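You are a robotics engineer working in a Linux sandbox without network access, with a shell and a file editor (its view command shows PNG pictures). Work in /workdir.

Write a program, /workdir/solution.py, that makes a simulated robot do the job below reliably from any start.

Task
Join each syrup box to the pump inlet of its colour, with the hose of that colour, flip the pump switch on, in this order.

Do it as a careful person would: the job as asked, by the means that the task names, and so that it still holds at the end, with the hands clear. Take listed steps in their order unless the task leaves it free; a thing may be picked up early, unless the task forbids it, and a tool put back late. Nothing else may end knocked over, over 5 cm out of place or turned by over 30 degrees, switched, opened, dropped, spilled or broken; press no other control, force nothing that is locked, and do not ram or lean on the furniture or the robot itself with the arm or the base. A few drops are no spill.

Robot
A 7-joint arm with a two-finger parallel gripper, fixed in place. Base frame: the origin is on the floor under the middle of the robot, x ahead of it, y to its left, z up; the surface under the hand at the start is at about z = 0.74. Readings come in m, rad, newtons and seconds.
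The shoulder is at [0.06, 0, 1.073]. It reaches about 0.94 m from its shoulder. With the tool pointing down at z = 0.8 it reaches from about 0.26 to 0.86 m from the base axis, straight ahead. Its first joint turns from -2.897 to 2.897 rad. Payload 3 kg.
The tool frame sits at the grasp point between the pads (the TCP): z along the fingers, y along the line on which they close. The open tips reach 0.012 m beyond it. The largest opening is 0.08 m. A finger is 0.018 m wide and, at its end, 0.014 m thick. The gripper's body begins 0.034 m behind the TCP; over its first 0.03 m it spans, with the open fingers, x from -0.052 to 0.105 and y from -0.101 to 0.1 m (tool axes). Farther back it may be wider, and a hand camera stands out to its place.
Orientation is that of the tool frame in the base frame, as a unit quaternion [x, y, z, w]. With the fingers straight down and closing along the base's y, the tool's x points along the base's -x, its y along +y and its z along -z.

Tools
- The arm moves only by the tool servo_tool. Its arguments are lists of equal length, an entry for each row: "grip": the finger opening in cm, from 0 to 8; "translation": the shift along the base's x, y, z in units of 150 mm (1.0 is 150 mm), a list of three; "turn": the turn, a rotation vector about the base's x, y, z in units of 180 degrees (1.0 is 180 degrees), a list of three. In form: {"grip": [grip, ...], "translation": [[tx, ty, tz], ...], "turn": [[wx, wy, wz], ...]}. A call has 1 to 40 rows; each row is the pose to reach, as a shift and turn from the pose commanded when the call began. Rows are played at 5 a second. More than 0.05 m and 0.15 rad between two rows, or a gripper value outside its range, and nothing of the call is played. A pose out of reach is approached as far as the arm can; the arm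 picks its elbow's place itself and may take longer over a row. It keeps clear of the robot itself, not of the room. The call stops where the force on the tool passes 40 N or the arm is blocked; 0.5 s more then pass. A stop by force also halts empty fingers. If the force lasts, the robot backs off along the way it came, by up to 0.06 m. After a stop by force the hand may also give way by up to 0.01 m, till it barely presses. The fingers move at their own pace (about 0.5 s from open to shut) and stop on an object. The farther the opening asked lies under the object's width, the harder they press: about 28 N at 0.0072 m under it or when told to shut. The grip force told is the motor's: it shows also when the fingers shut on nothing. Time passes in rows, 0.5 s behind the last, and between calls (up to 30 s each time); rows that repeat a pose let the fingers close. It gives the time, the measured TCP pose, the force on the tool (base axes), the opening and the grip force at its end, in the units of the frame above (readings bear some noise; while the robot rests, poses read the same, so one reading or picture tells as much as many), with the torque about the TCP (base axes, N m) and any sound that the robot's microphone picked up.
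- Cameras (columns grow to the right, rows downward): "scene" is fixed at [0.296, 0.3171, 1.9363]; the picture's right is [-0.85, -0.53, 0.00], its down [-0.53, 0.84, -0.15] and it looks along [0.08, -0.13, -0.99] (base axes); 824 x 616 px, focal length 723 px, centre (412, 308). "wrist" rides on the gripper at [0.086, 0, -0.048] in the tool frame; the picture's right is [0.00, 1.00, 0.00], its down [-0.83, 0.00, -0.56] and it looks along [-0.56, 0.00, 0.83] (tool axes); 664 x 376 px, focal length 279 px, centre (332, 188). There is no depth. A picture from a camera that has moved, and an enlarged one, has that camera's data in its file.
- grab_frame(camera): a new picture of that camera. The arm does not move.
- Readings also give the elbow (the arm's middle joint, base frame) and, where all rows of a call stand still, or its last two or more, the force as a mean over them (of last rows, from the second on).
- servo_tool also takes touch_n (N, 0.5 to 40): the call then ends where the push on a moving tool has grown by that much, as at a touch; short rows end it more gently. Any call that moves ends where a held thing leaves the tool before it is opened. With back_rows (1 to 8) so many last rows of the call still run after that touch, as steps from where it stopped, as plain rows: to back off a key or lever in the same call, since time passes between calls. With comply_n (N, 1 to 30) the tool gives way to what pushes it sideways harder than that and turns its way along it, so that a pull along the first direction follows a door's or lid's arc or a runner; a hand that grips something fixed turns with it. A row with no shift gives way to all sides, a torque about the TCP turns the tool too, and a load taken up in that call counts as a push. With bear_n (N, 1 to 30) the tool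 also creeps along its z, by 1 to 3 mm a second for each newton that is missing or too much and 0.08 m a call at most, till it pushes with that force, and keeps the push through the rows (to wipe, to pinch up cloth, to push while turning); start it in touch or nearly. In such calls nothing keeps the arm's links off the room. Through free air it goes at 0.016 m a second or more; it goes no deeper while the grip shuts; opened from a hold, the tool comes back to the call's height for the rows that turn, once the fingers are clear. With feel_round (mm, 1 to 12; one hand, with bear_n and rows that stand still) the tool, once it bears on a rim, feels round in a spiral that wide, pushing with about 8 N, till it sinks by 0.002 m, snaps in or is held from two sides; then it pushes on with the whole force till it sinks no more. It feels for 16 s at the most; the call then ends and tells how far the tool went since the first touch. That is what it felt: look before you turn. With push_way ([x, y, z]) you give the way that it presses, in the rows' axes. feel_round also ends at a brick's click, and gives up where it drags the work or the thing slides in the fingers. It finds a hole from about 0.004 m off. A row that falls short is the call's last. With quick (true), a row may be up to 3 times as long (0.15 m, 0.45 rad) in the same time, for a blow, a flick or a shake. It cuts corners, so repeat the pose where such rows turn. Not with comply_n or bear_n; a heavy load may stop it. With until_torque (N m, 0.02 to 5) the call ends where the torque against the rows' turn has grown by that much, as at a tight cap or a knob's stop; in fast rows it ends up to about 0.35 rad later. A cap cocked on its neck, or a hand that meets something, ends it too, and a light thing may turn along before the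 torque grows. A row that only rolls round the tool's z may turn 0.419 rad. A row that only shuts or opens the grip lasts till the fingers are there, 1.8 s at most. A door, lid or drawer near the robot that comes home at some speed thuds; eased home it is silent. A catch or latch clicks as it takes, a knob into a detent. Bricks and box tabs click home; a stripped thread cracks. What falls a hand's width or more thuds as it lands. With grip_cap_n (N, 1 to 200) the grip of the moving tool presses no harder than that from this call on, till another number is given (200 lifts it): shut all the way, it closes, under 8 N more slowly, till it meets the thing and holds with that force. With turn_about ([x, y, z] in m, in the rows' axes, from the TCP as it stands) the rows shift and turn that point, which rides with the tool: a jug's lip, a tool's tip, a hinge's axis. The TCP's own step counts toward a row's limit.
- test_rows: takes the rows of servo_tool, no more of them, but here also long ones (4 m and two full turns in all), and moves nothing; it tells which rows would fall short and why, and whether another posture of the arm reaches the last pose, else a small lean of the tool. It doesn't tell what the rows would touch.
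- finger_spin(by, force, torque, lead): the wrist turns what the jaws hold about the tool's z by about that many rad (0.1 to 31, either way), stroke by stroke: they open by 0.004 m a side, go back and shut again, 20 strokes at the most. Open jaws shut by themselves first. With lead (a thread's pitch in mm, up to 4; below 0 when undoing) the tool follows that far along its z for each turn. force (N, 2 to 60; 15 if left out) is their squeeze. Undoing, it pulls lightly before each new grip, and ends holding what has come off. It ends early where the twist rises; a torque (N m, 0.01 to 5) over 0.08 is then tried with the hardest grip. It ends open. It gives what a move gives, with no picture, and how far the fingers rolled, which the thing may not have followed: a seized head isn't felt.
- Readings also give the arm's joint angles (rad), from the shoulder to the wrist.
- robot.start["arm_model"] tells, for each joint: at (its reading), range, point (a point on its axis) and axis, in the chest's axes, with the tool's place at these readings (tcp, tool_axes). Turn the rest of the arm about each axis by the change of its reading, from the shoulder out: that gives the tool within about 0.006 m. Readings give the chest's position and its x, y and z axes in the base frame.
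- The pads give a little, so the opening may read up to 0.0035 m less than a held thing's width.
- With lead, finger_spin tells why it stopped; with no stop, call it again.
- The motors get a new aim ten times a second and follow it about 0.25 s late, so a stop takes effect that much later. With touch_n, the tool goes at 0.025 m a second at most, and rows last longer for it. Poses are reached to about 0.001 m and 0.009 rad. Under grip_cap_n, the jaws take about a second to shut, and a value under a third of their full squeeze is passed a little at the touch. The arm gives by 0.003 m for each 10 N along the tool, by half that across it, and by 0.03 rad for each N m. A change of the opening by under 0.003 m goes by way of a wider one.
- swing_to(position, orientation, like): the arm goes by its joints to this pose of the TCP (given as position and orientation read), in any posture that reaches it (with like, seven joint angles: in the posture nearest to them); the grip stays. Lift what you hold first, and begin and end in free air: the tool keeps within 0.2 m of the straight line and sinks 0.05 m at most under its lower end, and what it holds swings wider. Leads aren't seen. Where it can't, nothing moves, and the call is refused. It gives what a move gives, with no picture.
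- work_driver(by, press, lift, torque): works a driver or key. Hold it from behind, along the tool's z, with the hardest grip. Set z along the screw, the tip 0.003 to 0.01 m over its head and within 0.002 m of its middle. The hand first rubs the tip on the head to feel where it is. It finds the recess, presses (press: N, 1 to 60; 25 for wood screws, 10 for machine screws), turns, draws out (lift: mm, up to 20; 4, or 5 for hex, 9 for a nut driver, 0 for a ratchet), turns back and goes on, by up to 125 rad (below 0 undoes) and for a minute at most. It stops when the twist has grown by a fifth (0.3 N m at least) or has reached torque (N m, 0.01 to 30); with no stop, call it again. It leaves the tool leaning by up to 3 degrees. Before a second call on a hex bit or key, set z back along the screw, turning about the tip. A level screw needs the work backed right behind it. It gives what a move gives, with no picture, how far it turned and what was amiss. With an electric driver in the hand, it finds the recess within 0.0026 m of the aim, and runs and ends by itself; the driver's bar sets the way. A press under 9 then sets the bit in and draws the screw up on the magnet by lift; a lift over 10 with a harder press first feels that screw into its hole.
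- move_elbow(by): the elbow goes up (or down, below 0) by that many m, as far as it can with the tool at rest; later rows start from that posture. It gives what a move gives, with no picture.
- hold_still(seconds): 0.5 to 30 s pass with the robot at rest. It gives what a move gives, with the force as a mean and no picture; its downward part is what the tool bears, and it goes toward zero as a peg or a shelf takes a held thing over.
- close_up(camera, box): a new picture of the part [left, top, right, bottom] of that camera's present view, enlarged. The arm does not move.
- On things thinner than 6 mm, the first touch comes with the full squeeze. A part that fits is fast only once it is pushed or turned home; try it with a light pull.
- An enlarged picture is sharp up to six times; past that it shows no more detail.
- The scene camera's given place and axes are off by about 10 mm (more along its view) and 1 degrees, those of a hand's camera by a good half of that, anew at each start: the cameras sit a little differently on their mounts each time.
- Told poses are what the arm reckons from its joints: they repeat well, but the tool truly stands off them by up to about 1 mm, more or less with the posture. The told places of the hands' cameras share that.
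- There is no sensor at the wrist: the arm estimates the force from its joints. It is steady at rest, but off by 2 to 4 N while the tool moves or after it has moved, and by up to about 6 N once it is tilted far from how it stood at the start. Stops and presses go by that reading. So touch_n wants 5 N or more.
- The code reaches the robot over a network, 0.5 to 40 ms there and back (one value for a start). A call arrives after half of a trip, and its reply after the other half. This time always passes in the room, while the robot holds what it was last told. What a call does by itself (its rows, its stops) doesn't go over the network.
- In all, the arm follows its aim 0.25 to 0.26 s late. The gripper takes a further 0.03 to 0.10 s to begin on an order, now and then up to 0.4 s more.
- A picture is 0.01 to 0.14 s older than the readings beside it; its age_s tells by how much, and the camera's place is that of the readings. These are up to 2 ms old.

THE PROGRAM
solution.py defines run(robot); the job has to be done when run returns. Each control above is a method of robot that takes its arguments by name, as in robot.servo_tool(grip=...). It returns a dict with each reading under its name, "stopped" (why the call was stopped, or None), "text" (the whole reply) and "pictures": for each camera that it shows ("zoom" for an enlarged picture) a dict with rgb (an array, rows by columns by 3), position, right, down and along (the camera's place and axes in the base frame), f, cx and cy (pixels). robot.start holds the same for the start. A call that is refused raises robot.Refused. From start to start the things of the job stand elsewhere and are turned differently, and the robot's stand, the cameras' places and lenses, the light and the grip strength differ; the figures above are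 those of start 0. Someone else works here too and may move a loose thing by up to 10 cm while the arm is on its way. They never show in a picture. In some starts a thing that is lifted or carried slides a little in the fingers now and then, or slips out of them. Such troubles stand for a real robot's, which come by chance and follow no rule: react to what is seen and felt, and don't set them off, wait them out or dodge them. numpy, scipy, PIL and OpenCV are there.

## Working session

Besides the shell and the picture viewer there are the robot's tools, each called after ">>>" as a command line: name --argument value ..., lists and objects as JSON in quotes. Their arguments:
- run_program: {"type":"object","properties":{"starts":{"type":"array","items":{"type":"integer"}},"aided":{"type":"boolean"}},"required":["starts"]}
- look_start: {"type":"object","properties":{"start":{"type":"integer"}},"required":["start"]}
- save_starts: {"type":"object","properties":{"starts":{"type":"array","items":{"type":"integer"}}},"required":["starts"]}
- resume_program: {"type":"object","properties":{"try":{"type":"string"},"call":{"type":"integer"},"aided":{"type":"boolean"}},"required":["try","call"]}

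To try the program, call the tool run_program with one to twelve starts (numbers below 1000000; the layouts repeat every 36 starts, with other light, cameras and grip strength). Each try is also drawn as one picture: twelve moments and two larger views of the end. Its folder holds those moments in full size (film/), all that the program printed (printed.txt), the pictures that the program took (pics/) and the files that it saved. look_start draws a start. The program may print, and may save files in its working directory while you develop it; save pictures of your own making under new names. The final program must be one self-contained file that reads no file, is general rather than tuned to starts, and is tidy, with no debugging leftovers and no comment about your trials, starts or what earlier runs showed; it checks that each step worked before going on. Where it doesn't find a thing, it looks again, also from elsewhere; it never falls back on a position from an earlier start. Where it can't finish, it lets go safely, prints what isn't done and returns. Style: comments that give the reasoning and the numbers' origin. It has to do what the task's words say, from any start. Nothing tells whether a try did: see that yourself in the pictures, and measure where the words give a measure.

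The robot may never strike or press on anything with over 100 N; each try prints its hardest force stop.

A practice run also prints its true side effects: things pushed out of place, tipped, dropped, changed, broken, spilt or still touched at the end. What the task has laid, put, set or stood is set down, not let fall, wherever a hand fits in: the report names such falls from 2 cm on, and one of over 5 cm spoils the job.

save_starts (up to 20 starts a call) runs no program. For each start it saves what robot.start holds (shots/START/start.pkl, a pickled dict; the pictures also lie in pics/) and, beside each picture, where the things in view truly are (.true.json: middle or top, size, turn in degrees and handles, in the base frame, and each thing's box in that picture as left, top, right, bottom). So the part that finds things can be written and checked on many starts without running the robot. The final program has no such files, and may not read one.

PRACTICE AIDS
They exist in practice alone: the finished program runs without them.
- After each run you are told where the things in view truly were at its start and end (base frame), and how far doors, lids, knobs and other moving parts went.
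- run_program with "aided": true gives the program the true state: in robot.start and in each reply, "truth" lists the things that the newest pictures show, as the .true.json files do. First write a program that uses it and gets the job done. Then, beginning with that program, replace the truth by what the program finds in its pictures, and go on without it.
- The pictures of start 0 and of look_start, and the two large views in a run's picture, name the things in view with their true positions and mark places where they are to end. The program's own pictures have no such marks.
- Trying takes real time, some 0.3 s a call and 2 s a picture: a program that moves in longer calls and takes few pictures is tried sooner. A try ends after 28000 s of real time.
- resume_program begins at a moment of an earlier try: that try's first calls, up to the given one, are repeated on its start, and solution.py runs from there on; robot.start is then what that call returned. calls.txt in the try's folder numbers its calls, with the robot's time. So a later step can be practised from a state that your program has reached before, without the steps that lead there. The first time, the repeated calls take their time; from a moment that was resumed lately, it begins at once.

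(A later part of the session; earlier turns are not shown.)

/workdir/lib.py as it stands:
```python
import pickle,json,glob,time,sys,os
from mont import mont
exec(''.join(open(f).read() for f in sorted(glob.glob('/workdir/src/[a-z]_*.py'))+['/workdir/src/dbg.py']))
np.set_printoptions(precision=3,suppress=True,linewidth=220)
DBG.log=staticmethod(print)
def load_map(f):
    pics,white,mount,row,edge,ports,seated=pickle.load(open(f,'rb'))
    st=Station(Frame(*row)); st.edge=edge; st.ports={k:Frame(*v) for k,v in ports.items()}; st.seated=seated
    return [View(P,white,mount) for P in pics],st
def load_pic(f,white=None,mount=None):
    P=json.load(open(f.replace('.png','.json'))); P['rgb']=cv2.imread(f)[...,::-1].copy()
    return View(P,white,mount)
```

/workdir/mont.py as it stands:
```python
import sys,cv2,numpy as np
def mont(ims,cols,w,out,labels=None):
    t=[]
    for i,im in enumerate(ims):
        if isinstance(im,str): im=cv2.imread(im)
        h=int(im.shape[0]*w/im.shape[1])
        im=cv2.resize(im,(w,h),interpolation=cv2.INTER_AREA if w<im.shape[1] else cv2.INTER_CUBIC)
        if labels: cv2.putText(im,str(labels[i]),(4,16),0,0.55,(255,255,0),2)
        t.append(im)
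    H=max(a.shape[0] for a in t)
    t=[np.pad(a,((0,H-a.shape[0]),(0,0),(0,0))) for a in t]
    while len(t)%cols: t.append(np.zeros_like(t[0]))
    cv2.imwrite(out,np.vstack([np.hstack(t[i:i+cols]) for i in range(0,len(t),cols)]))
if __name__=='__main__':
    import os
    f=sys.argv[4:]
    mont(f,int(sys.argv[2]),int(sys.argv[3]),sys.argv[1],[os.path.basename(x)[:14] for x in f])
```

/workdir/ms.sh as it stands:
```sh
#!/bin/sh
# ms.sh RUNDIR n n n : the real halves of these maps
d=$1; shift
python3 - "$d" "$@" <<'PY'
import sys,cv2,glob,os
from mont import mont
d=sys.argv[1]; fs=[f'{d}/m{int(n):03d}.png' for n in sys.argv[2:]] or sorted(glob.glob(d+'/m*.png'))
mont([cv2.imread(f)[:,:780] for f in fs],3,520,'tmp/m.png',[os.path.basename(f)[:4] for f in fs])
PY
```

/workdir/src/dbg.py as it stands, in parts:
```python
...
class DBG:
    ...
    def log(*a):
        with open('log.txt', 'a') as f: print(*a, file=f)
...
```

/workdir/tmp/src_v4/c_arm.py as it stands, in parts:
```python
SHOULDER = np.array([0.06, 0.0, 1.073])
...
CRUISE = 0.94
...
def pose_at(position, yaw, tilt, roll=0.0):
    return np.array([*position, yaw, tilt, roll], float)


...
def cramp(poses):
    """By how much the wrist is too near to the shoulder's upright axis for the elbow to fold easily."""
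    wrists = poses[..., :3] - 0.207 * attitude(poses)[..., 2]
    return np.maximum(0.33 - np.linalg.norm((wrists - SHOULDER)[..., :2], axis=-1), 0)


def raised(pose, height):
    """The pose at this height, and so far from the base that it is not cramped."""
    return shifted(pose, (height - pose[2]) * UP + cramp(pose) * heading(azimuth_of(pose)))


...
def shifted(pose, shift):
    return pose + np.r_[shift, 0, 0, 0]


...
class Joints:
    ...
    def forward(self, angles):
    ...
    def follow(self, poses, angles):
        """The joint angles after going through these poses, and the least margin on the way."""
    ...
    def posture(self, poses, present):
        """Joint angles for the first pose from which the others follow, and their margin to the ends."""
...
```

```bash
cd /workdir && grep -B9 'TROUBLE the way was blocked' runs/020_start66/log.txt | cut -c1-300 | sed 's/  */ /g' | head -22; ls runs/020_start66 | grep '^m' | tr '\n' ' '
```

```text
box green 60 [ 0.0008 -0.3526] yaw 0.2 med 0.07
box orange 60 [ 0.0007 -0.2623] yaw -0.0 med 0.07
box yellow 60 [ 0.0008 -0.1719] yaw -0.1 med 0.05
swing [ 0.5 0.8 -1.7 2.7 0.6 0.5 0.9] margin 0.11
 t423.3 [0.1507, -0.4277, 0.9448] [-93.7, 12.5, 8.8] F [1.4, 1.2, 1.4] w 0.0262 q [-0.8, -0.2, -0.7, 2.8, -0.1, 0.3, 0.3] 
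 t425.0 [0.1339, -0.4253, 0.9435] [-127.9, -23.1, 14.5] F [0.8, 1.0, 0.0] w 0.0262 q [-0.4, -0.1, -1.2, 2.5, 0.4, 0.9, 0.4] 
swing by rows
 t428.0 [0.0935, -0.4198, 0.9405] [-149.1, 28.9, 0.2] F [1.9, -0.6, 0.1] w 0.0262 q [-1.0, -0.2, -0.4, 2.7, -1.0, 0.7, 2.0] 
 t432.0 [0.0938, -0.4199, 0.8794] [-149.0, 28.9, 0.0] F [-0.1, 0.9, 0.9] w 0.0262 q [-2.9, -0.7, 1.8, 2.7, 0.7, 0.3, 0.9] row 3 (row 3: joint 1 at its end (1 is at the shoulder); short by 0.009 m and 0.0 rad)
TROUBLE the way was blocked
--
box green 60 [ 0. -0.3523] yaw 0.3 med 0.09
box orange 60 [ 0. -0.2622] yaw -0.0 med 0.10
box yellow 60 [ 1.000e-04 -1.721e-01] yaw -0.2 med 0.07
swing [ 0.5 0.8 -1.7 2.7 0.6 0.5 0.9] margin 0.20
 t443.4 [0.1507, -0.4272, 0.9448] [-92.9, 13.1, 9.2] F [0.7, 0.5, 1.4] w 0.0262 q [-0.8, -0.2, -0.6, 2.8, -0.1, 0.3, 0.3] 
 t445.1 [0.1342, -0.4246, 0.9437] [-127.6, -23.0, 15.8] F [2.8, -0.5, -1.0] w 0.0262 q [-0.3, -0.2, -1.2, 2.5, 0.4, 0.9, 0.3] 
swing by rows
 t448.2 [0.0941, -0.4203, 0.9402] [-146.7, 29.3, -0.0] F [1.2, -0.6, 1.2] w 0.0262 q [-1.1, -0.2, -0.4, 2.7, -1.0, 0.7, 2.0] 
 t449.7 [0.0939, -0.4195, 0.8942] [-146.7, 29.1, -0.0] F [0.4, 0.4, 1.1] w 0.0262 q [-1.5, -0.1, 0.1, 2.7, -1.1, 0.5, 2.1] row 3 (row 3: joint 7 at its end (1 is at the shoulder); short by 0.023 m and 0.0 rad)
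TROUBLE the way was blocked
m000.png m004.png m005.png m009.png m012.png m016.png m019.png m023.png m026.png m029.png m033.png m036.png m039.png m043.png m046.png m047.png m048.png m051.png m055.png m058.png m062.png m065.png m068.png m071.png m074.png m078.png m081.png m085.png m089.png m090.png m091.png m094.png m097.png m100.png m103.png m106.png m109.png m112.png m115.png m118.png m121.png m122.png m123.png m126.png m129.png m132.png m135.png m138.png m141.png m142.png m143.png m146.png m147.png m148.png 
```

```bash
cd /workdir && cat > t_ref.py <<'E'
from lib import *
import re
s=pickle.load(open('shots/3/start.pkl','rb')); J=Joints(s)
ref=[];acc=[]
for f in sorted(glob.glob('runs/0[12]*/log.txt')):
    for l in open(f):
        if l.startswith('refused'):
            m=re.search(r'\[([^\]]*)\]\s*$',l)
            if m: ref.append(np.array(m.group(1).split(),float))
        m=re.search(r' q \[([^\]]*)\]',l)
        if m: acc.append(np.array(m.group(1).split(','),float))
ref=np.unique(np.round(ref,1),axis=0); acc=np.unique(np.array(acc),axis=0)
def feat(q):
    tcp,tool,axes,pts=J.forward(q)
    r=lambda p: np.hypot(p[0]-0.06,p[1])
    return [r(tcp),tcp[2],r(pts[4]),pts[4][2],np.linalg.norm(pts[4]-SHOULDER),r(tcp+tool@[0.105,0,-0.06]),min(r(tcp+tool@[0,y,-0.06]) for y in(-.1,.1))]
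print('refused')
for q in ref: print(q,np.array(feat(q)))
print('accepted')
A=[q for q in acc if q[3]>2.75 and q[4]<-1.0 and q[2]<-1]
for q in A[::max(1,len(A)//14)]: print(q,np.array(feat(q)))
print('mirror')
A=[q for q in acc if q[3]>2.85 and q[4]>1.0 and q[2]>1]
for q in A[::max(1,len(A)//8)]: print(q,np.array(feat(q)))
E
python3 t_ref.py | sed 's/  */ /g'
```

```text
refused
[-1.7 -0.1 1.1 2.9 -1.5 0.1 1.8] [0.324 0.838 0.256 1.048 0.257 0.226 0.276]
[-1.6 0.1 1.3 2.8 -1.7 0.3 1.8] [0.357 0.837 0.288 1.047 0.289 0.248 0.318]
[-1.6 0.4 1.2 2.7 -2.3 0.2 1.8] [0.374 0.839 0.318 1.031 0.321 0.254 0.355]
[-1.5 -0.1 1.3 2.9 -1.6 0. 1.8] [0.314 0.835 0.255 1.043 0.257 0.212 0.274]
[-1.5 -0.1 1.4 2.8 -1.2 0.2 1.8] [0.382 0.856 0.289 1.06 0.289 0.3 0.309]
[-1.5 -0. 1.3 2.8 -1.5 0.1 1.8] [0.371 0.854 0.289 1.055 0.289 0.272 0.315]
[-1.4 -0.3 1.1 3. -1.5 -0.2 1.8] [0.292 0.849 0.223 1.052 0.224 0.194 0.245]
[-1.4 -0.2 1.3 2.9 -1.2 0.2 1.8] [0.336 0.84 0.256 1.05 0.257 0.251 0.27 ]
[-1.4 -0. 1.2 2.8 -1.3 0.3 1.8] [0.37 0.846 0.289 1.055 0.289 0.284 0.304]
[-1.4 0.6 1.4 2.7 -2.1 0.5 1.8] [0.419 0.862 0.32 1.045 0.321 0.302 0.379]
[-1.3 -0.2 1.2 3. -1.2 0.1 1.8] [0.291 0.824 0.222 1.037 0.224 0.214 0.228]
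[-0.9 -0.3 1.1 3. -0.8 0.5 1.8] [0.282 0.845 0.223 1.052 0.224 0.224 0.206]
[-0.8 -0.1 1.3 2.9 -1.3 0.2 1.8] [0.326 0.83 0.255 1.043 0.257 0.24 0.266]
[-0.2 0.1 -0.1 2.2 0.3 0.8 -0.3] [0.555 0.985 0.455 1.185 0.468 0.446 0.551]
[ 0.3 -0.7 -1.6 2.8 -1.2 0.8 0. ] [0.334 0.843 0.289 1.054 0.289 0.276 0.272]
[ 0.4 -0.7 -1.7 2.8 -1.3 0.8 0. ] [0.326 0.822 0.287 1.035 0.289 0.276 0.258]
[ 0.4 -0.7 -1.6 2.8 -1.2 0.8 0. ] [0.334 0.843 0.289 1.054 0.289 0.276 0.272]
[ 0.4 -0.6 -1.7 2.9 -1.4 0.6 0.1] [0.301 0.818 0.252 1.024 0.257 0.242 0.235]
[ 0.7 0.2 -0.8 2.7 1.6 -0. -1.1] [0.397 0.849 0.319 1.032 0.321 0.28 0.373]
[ 0.7 0.2 -0.8 2.8 1.7 -0.1 -1.2] [0.34 0.836 0.283 1.015 0.289 0.224 0.329]
[ 0.8 -0.8 -1.5 2.9 -1.2 1. 0.3] [0.278 0.842 0.257 1.06 0.257 0.205 0.251]
[ 0.9 -0.8 -1.6 2.9 -1.2 1. 0.3] [0.262 0.824 0.255 1.042 0.257 0.194 0.242]
[ 0.9 -0.8 -1.5 2.9 -1.2 1. 0.3] [0.278 0.842 0.257 1.06 0.257 0.205 0.251]
[ 0.9 -0.7 -1.7 3. -1.5 0.7 0.4] [0.253 0.807 0.217 1.015 0.224 0.172 0.221]
[ 1.1 -0.6 -1.6 3. -1.5 0.6 0.1] [0.269 0.82 0.219 1.026 0.224 0.214 0.199]
[ 1.2 -0.8 -1.5 2.9 -1.1 1. -0. ] [0.269 0.843 0.257 1.06 0.257 0.219 0.227]
[ 1.3 0.4 0. 2.1 2.6 -0.3 -2.2] [0.504 0.862 0.495 1.074 0.495 0.39 0.46 ]
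[ 1.7 -0.8 -1.6 2.9 -1.2 1. 0.3] [0.262 0.824 0.255 1.042 0.257 0.194 0.242]
[ 1.7 -0.8 -1.5 2.9 -1.2 1. 0.3] [0.278 0.842 0.257 1.06 0.257 0.205 0.251]
[ 1.7 -0.7 -1.7 3. -1.4 0.7 0.5] [0.248 0.807 0.217 1.015 0.224 0.158 0.237]
[ 1.8 -0.8 -1.6 2.8 -1.2 0.8 0.6] [0.34 0.852 0.289 1.054 0.289 0.238 0.338]
[ 1.8 -0.8 -1.6 2.8 -1.2 0.9 0.5] [0.325 0.843 0.289 1.054 0.289 0.232 0.315]
[ 1.8 -0.8 -1.6 2.8 -1.2 0.9 0.6] [0.325 0.843 0.289 1.054 0.289 0.229 0.325]
[ 1.8 -0.8 -1.6 2.9 -1.2 0.9 0.4] [0.278 0.83 0.255 1.042 0.257 0.194 0.267]
[ 1.8 -0.8 -1.6 2.9 -1.2 1. 0.4] [0.262 0.824 0.255 1.042 0.257 0.187 0.251]
[ 1.8 -0.6 -1.7 2.9 -1.4 0.6 0.6] [0.301 0.818 0.252 1.024 0.257 0.203 0.283]
accepted
[ 0.3 -0.7 -1.6 2.8 -1.2 0.8 -0. ] [0.334 0.843 0.289 1.054 0.289 0.276 0.272]
[ 0.3 -0.7 -1.5 2.8 -1.1 0.8 -0.1] [0.342 0.864 0.289 1.072 0.289 0.285 0.277]
[ 0.7 -1.4 -1.2 2.9 -1.2 1.4 -0. ] [0.308 0.959 0.243 1.158 0.257 0.245 0.239]
[ 0.8 -0.9 -1.1 2.9 -1.1 0.9 0.5] [0.34 0.947 0.248 1.14 0.257 0.231 0.321]
[ 0.8 -0.8 -1.4 2.9 -1.1 0.9 0.2] [0.3 0.869 0.257 1.078 0.257 0.22 0.268]
[ 1. -1.4 -1.2 2.9 -1.2 1.5 -1.1] [0.294 0.95 0.243 1.158 0.257 0.348 0.205]
[ 1. -1. -1.2 2.9 -1.2 1. 0.8] [0.334 0.934 0.25 1.131 0.257 0.221 0.34 ]
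[ 1.1 -1.4 -1.3 2.8 -1.4 1.4 0.8] [0.36 0.951 0.28 1.146 0.289 0.248 0.354]
[ 1.1 -1.4 -1.3 2.8 -1.4 1.4 0.9] [0.36 0.951 0.28 1.146 0.289 0.247 0.364]
[ 1.1 -0.9 -1.1 2.9 -1.1 0.9 0.9] [0.34 0.947 0.248 1.14 0.257 0.228 0.33 ]
[ 1.2 -1.4 -1.3 2.9 -1.2 1.5 -1.8] [0.283 0.925 0.25 1.134 0.257 0.383 0.256]
[ 1.7 -1.4 -1.3 2.8 -1.3 1.4 0.6] [0.346 0.949 0.28 1.146 0.289 0.241 0.328]
[ 1.7 -0.7 -1.5 2.9 -1.1 0.9 0.3] [0.277 0.839 0.256 1.056 0.257 0.201 0.259]
[ 1.8 -0.7 -1.6 2.9 -1.1 0.8 0.5] [0.279 0.828 0.255 1.04 0.257 0.189 0.286]
[ 1.8 -0.7 -1.5 2.9 -1.1 0.8 0.5] [0.294 0.845 0.256 1.056 0.257 0.199 0.294]
[ 2. -0.3 -2.5 2.8 -1.2 0.2 -0.4] [0.328 0.78 0.276 0.987 0.289 0.314 0.232]
[ 2.1 -1.1 -1.7 2.8 -1.6 1.1 -0.7] [0.337 0.824 0.286 1.032 0.289 0.362 0.235]
[ 2.2 -1.1 -1.9 2.8 -1.7 1. -0.7] [0.312 0.776 0.274 0.982 0.289 0.341 0.213]
[ 2.2 -0.5 -2. 2.8 -1.4 0.4 0.7] [0.332 0.799 0.28 0.999 0.289 0.229 0.318]
[ 2.3 -0.6 -2.2 2.8 -1.6 0.5 0.8] [0.288 0.753 0.267 0.962 0.289 0.193 0.277]
[ 2.3 -0.5 -2.1 2.8 -1.5 0.4 0.8] [0.318 0.783 0.276 0.987 0.289 0.216 0.307]
mirror
[-2.7 -0.3 2.7 2.9 1.4 0.1 -1.6] [0.262 0.765 0.235 0.97 0.257 0.187 0.223]
[-2. -1.3 1.9 3. 1.4 0.9 1.1] [0.267 0.838 0.209 0.991 0.224 0.281 0.162]
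[-1.4 -1.1 1.7 2.9 1.1 0.6 0.8] [0.34 0.889 0.253 1.027 0.257 0.313 0.236]
[-1.3 -1.1 2. 2.9 1.5 0.6 0.9] [0.298 0.81 0.232 0.962 0.257 0.302 0.191]
[-1.1 -1.2 2.2 2.9 1.6 0.7 1.1] [0.254 0.765 0.206 0.92 0.257 0.274 0.152]
[-1. -0.7 2. 2.9 1.6 0.6 -1.7] [0.264 0.772 0.238 0.976 0.257 0.198 0.215]
[-0.9 -0.7 2. 2.9 1.6 0.6 -1.5] [0.264 0.772 0.238 0.976 0.257 0.181 0.235]
[-0.8 -0.5 1.7 2.9 1.4 0.6 -2. ] [0.296 0.812 0.252 1.025 0.257 0.254 0.218]
[-0.7 -0.5 1.7 3. 1.4 0.6 -1.7] [0.243 0.799 0.216 1.013 0.224 0.185 0.194]
```

```bash
cd /workdir && ./ms.sh runs/020_start66 43 46 48 58 62 65 68 90 94 103 121 138
```

```text
(no output)
```

View /workdir/tmp/m.png

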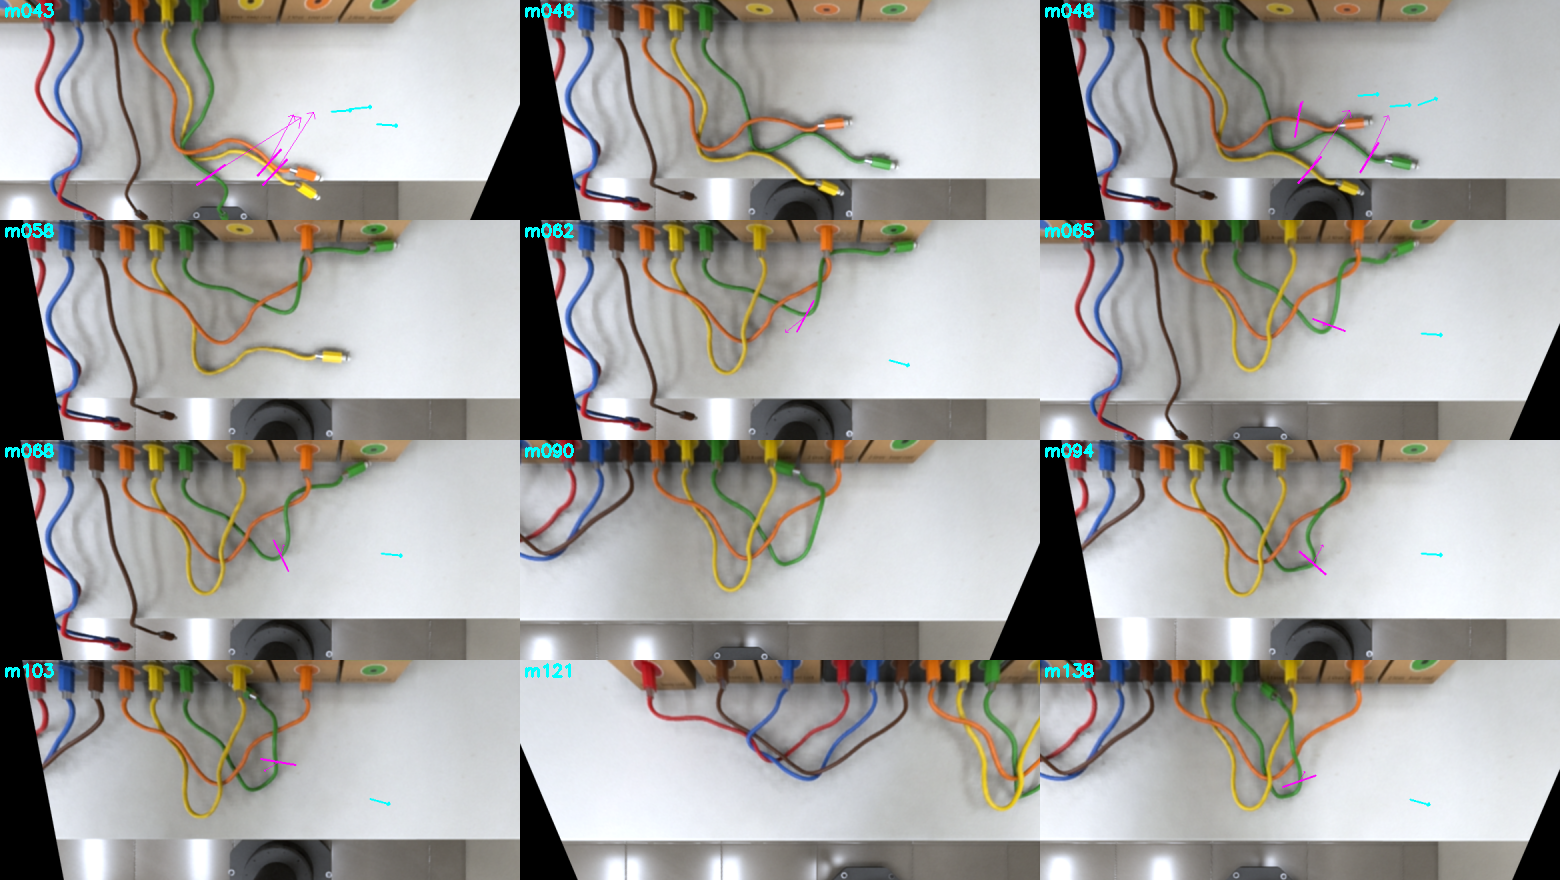

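```bash
cd /workdir && cat e9.py; grep -n -i 'test_rows' e*.py | head -3; head -3 runs/020_start46/calls.txt; grep -n 'MAP m040' -B2 runs/020_start46/log.txt | cut -c1-60; grep -n 'MAP m062' -B2 runs/020_start66/log.txt | cut -c1-60;  grep -n 'MAP m090' -B2 runs/020_start66/log.txt | cut -c1-60; grep -rh -i 'would' runs/00*/printed.txt runs/00*/log.txt 2>/dev/null | head -5 | cut -c1-300
```

```text
MODEL={'arm_model': {'at': [-0.04154, -0.28972, -0.02793, 2.21552, -0.00855, 1.21597, -0.0658], 'range': [[-2.86234, 2.86234], [-1.72788, 1.72788], [-2.86234, 2.86234], [0.10472, 3.03687], [-2.86234, 2.86234], [-0.57596, 3.12414], [-3.64774, 2.07694]], 'point': [[0.06, 0.0, 0.0], [0.06, 0.0, 0.0], [-0.0302, 0.0038, 0.3028], [0.0487, -0.0018, 0.3264], [0.4365, -0.0279, 0.2703], [0.4365, -0.0279, 0.2703], [0.5243, -0.0337, 0.1633]], 'axis': [[0.0, 0.0, 1.0], [0.0415, 0.9991, 0.0], [-0.2854, 0.0119, 0.9583], [0.0683, 0.9976, 0.008], [0.9356, -0.0613, -0.3476], [0.0653, 0.9979, 0.0], [-0.0001, 0.0, -1.0]], 'slides': [False, False, False, False, False, False, False], 'tcp': [0.5243, -0.0337, 0.0633], 'tool_axes': [[-1.0, -0.0004, 0.0001], [-0.0004, 1.0, 0.0], [-0.0001, 0.0, -1.0]]}, 'chest position': [-0.0002, 0.0001, 1.0727], 'chest axes': [[1.0, 0.0, 0.0], [0.0, 1.0, 0.0], [0.0, 0.0, 1.0]]}

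def run(robot):
    robot.start.update(MODEL)
    arm=Arm(robot); J=arm.joints; rad=np.radians
    np.set_printoptions(precision=2,suppress=True)
    def sw(q,name,like=True):
        p,R,_=J.forward(np.array(q))
        try:
            t=arm.reply['t']
            r=robot.swing_to(position=p.tolist(),orientation=Rotation.from_matrix(R).as_quat().tolist(),**(dict(like=list(q)) if like else {}))
            arm.reply=r; print(name,np.array(q),'->',np.array(r['joint angles']),'dt %.1f'%(r['t']-t),r['stopped'])
        except robot.Refused as e: print(name,np.array(q),'refused',e)
    q0=arm.angles
    g=pose_at([0.333,0.337,0.94],rad(-88),rad(20))
    q1,m=J.posture([g],q0); print(q1,m)
    for f in (0.25,0.5,0.75,1): sw(q0+(q1-q0)*f,'lin%.2f'%f)
    q2,m=J.solve(g,np.array([2.2,1.0,-1.4,2.3,0.9,1.4,1.8]),np.ones(7)); print(q2,m)
    sw(q2,'unflipped')
    sw(q2,'free',False)
    sw(q0,'back')
    sw(q2,'free from q0',False)
e1.py:21:    print(robot.test_rows(grip=[8,8],translation=[[1,0,0],[4,0,0]],turn=[[0,0,0],[0,0,0]]))
1 1.0 s servo_tool
2 4.9 s swing_to
3 4.9 s grab_frame
373-swing [-0.2 -0.1  0.   2.3 -0.1  1.4 -0.1] margin 0.73
374-  t356.2 [0.446, -0.0796, 1.0299] [-0.0, -25.1, 0.0] F [
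375:MAP m040
614-swing [-1.  -0.4  0.   2.5 -0.   1.2 -0.2] margin 0.51
615-  t597.1 [0.2571, -0.3147, 1.0297] [-45.1, -13.2, -0.0] 
616:MAP m062
854-swing [-1.2  0.2 -0.   1.9 -0.2  1.5 -0.3] margin 1.09
855-  t873.3 [0.2215, -0.4774, 1.0297] [-44.8, -24.9, 0.0] F
856:MAP m090
{'stopped': None, 'text': 'would fall short: row 2 (row 2: the arm is stretched; short by 0.307 m and 0.0 rad; no clear posture reaches the last pose from here)', 'would fall short': 'row 2 (row 2: the arm is stretched; short by 0.307 m and 0.0 rad; no clear posture reaches the last pose from here)'
```

```bash
cd /workdir && cat > t_push.py <<'E'
from lib import *
s=pickle.load(open('shots/3/start.pkl','rb')); J=Joints(s)
q=np.array([1.1,-0.9,-1.1,2.9,-1.1,0.9,0.9])
for tilt,z in ((45,0.815),(35,0.832),(30,0.838),(25,0.845),(20,0.85)):
  for x in (0.46,0.475,0.51):
    p=pose_at([x,-0.06,z],0,np.radians(tilt))
    poses=[raised(p,CRUISE),p,shifted(p,[0.035,0,0])]
    a,m=J.posture(poses,q); b,_=J.follow(poses[1:2],a)
    print(tilt,x,'cramp %.3f'%cramp(p),np.round(a,1),np.round(b,1),'%.2f'%m)
E
python3 t_push.py | sed 's/  */ /g'; grep -h -A3 'JOIN (.green., .box' runs/020_start105/log.txt | head -0; grep -B3 "SEATED ('green', 'box')" runs/020_start{105,46,59}/log.txt | grep -v SEATED | awk 'NR%4==1' | cut -c1-170 | sed 's/  */ /g'
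```

```text
45 0.46 cramp 0.069 [-2. 1.5 1.5 2.7 -2.2 0.9 1. ] [-2.1 1.5 1.1 2.8 -2.7 0.8 1.1] 0.16
45 0.475 cramp 0.055 [-2. 1.5 1.5 2.7 -2.2 0.9 1. ] [-2. 1.5 1.1 2.7 -2.7 0.8 1.1] 0.18
45 0.51 cramp 0.020 [-2. 1.5 1.5 2.7 -2.2 0.9 1. ] [-1.9 1.5 1.1 2.6 -2.6 0.8 1.1] 0.23
35 0.46 cramp 0.042 [ 1.1 -0.6 -1.5 2.7 -1.8 0.3 1.2] [ 1.3 -0.9 -1.9 2.7 -2.4 0.5 1.4] 0.32
35 0.475 cramp 0.028 [ 1.1 -0.6 -1.5 2.7 -1.8 0.2 1.2] [ 1.3 -0.9 -1.9 2.7 -2.4 0.5 1.4] 0.37
35 0.51 cramp 0.000 [ 1.1 -0.7 -1.5 2.7 -1.8 0.4 1.1] [ 1.4 -1. -1.9 2.6 -2.3 0.6 1.3] 0.37
30 0.46 cramp 0.027 [ 0.2 -0.1 -0.1 2.8 1.2 -0. -1.2] [ 0.7 0.2 -0.7 2.6 2.5 0.2 -2.4] 0.26
30 0.475 cramp 0.013 [ 0.2 -0.1 -0.1 2.8 1.2 -0.1 -1.2] [ 0.7 0.2 -0.7 2.6 2.4 0.2 -2.3] 0.25
30 0.51 cramp 0.000 [ 0.3 -0.1 -0.3 2.7 1.1 -0.1 -1. ] [ 0.8 0.3 -0.7 2.5 2.2 0.2 -2.1] 0.30
25 0.46 cramp 0.012 [-0.9 -0.3 0.9 2.8 1.2 0.2 -1.1] [-0. 0.2 0. 2.5 2.4 -0. -2.4] 0.23
25 0.475 cramp 0.000 [ 0.6 -0.3 -0.9 2.8 -0.9 0.1 0.5] [ 0.3 0.2 -0.7 2.8 -0.8 -0.4 0.5] 0.18
25 0.51 cramp 0.000 [ 0.7 -0.2 -0.9 2.8 -0.5 0.1 0.2] [ 0.1 0.3 -0.4 2.7 -0.8 -0.3 0.5] 0.25
20 0.46 cramp 0.000 [ 0.7 -0.4 -1.1 2.8 -0.9 0.3 0.5] [-0.1 0.1 -0.3 2.8 -1.2 -0.2 0.8] 0.20
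20 0.475 cramp 0.000 [ 0.7 -0.3 -1. 2.8 -0.8 0.3 0.4] [-0.4 0.1 -0. 2.8 -0.9 -0.2 0.6] 0.22
20 0.51 cramp 0.000 [ 0.4 -0.2 -0.6 2.8 -0.2 0.2 -0. ] [-0.5 0.2 0.3 2.7 -0.3 -0.1 0.1] 0.28
runs/020_start105/log.txt- t1078.5 [0.4988, -0.1025, 0.7914] [0.5, 28.7, -0.0] F [0.3, 0.6, -4.9] w 0.0148 q [-1.8, -1.3, 1.9, 2.6, 2.3, 1.1, -1.5] 
runs/020_start46/log.txt- t1103.5 [0.4987, -0.1521, 0.7924] [0.2, 28.8, -0.1] F [0.2, 0.1, -1.1] w 0.0145 q [1.2, 1.4, -1.3, 2.6, 2.3, 1.2, -1.5] 
runs/020_start59/log.txt- t612.1 [0.2441, -0.4604, 0.7928] [-44.0, 28.7, 0.1] F [-0.2, 2.1, 0.7] w 0.0146 q [-2.9, -1.4, 1.9, 2.5, 2.2, 1.3, -1.6] 
```

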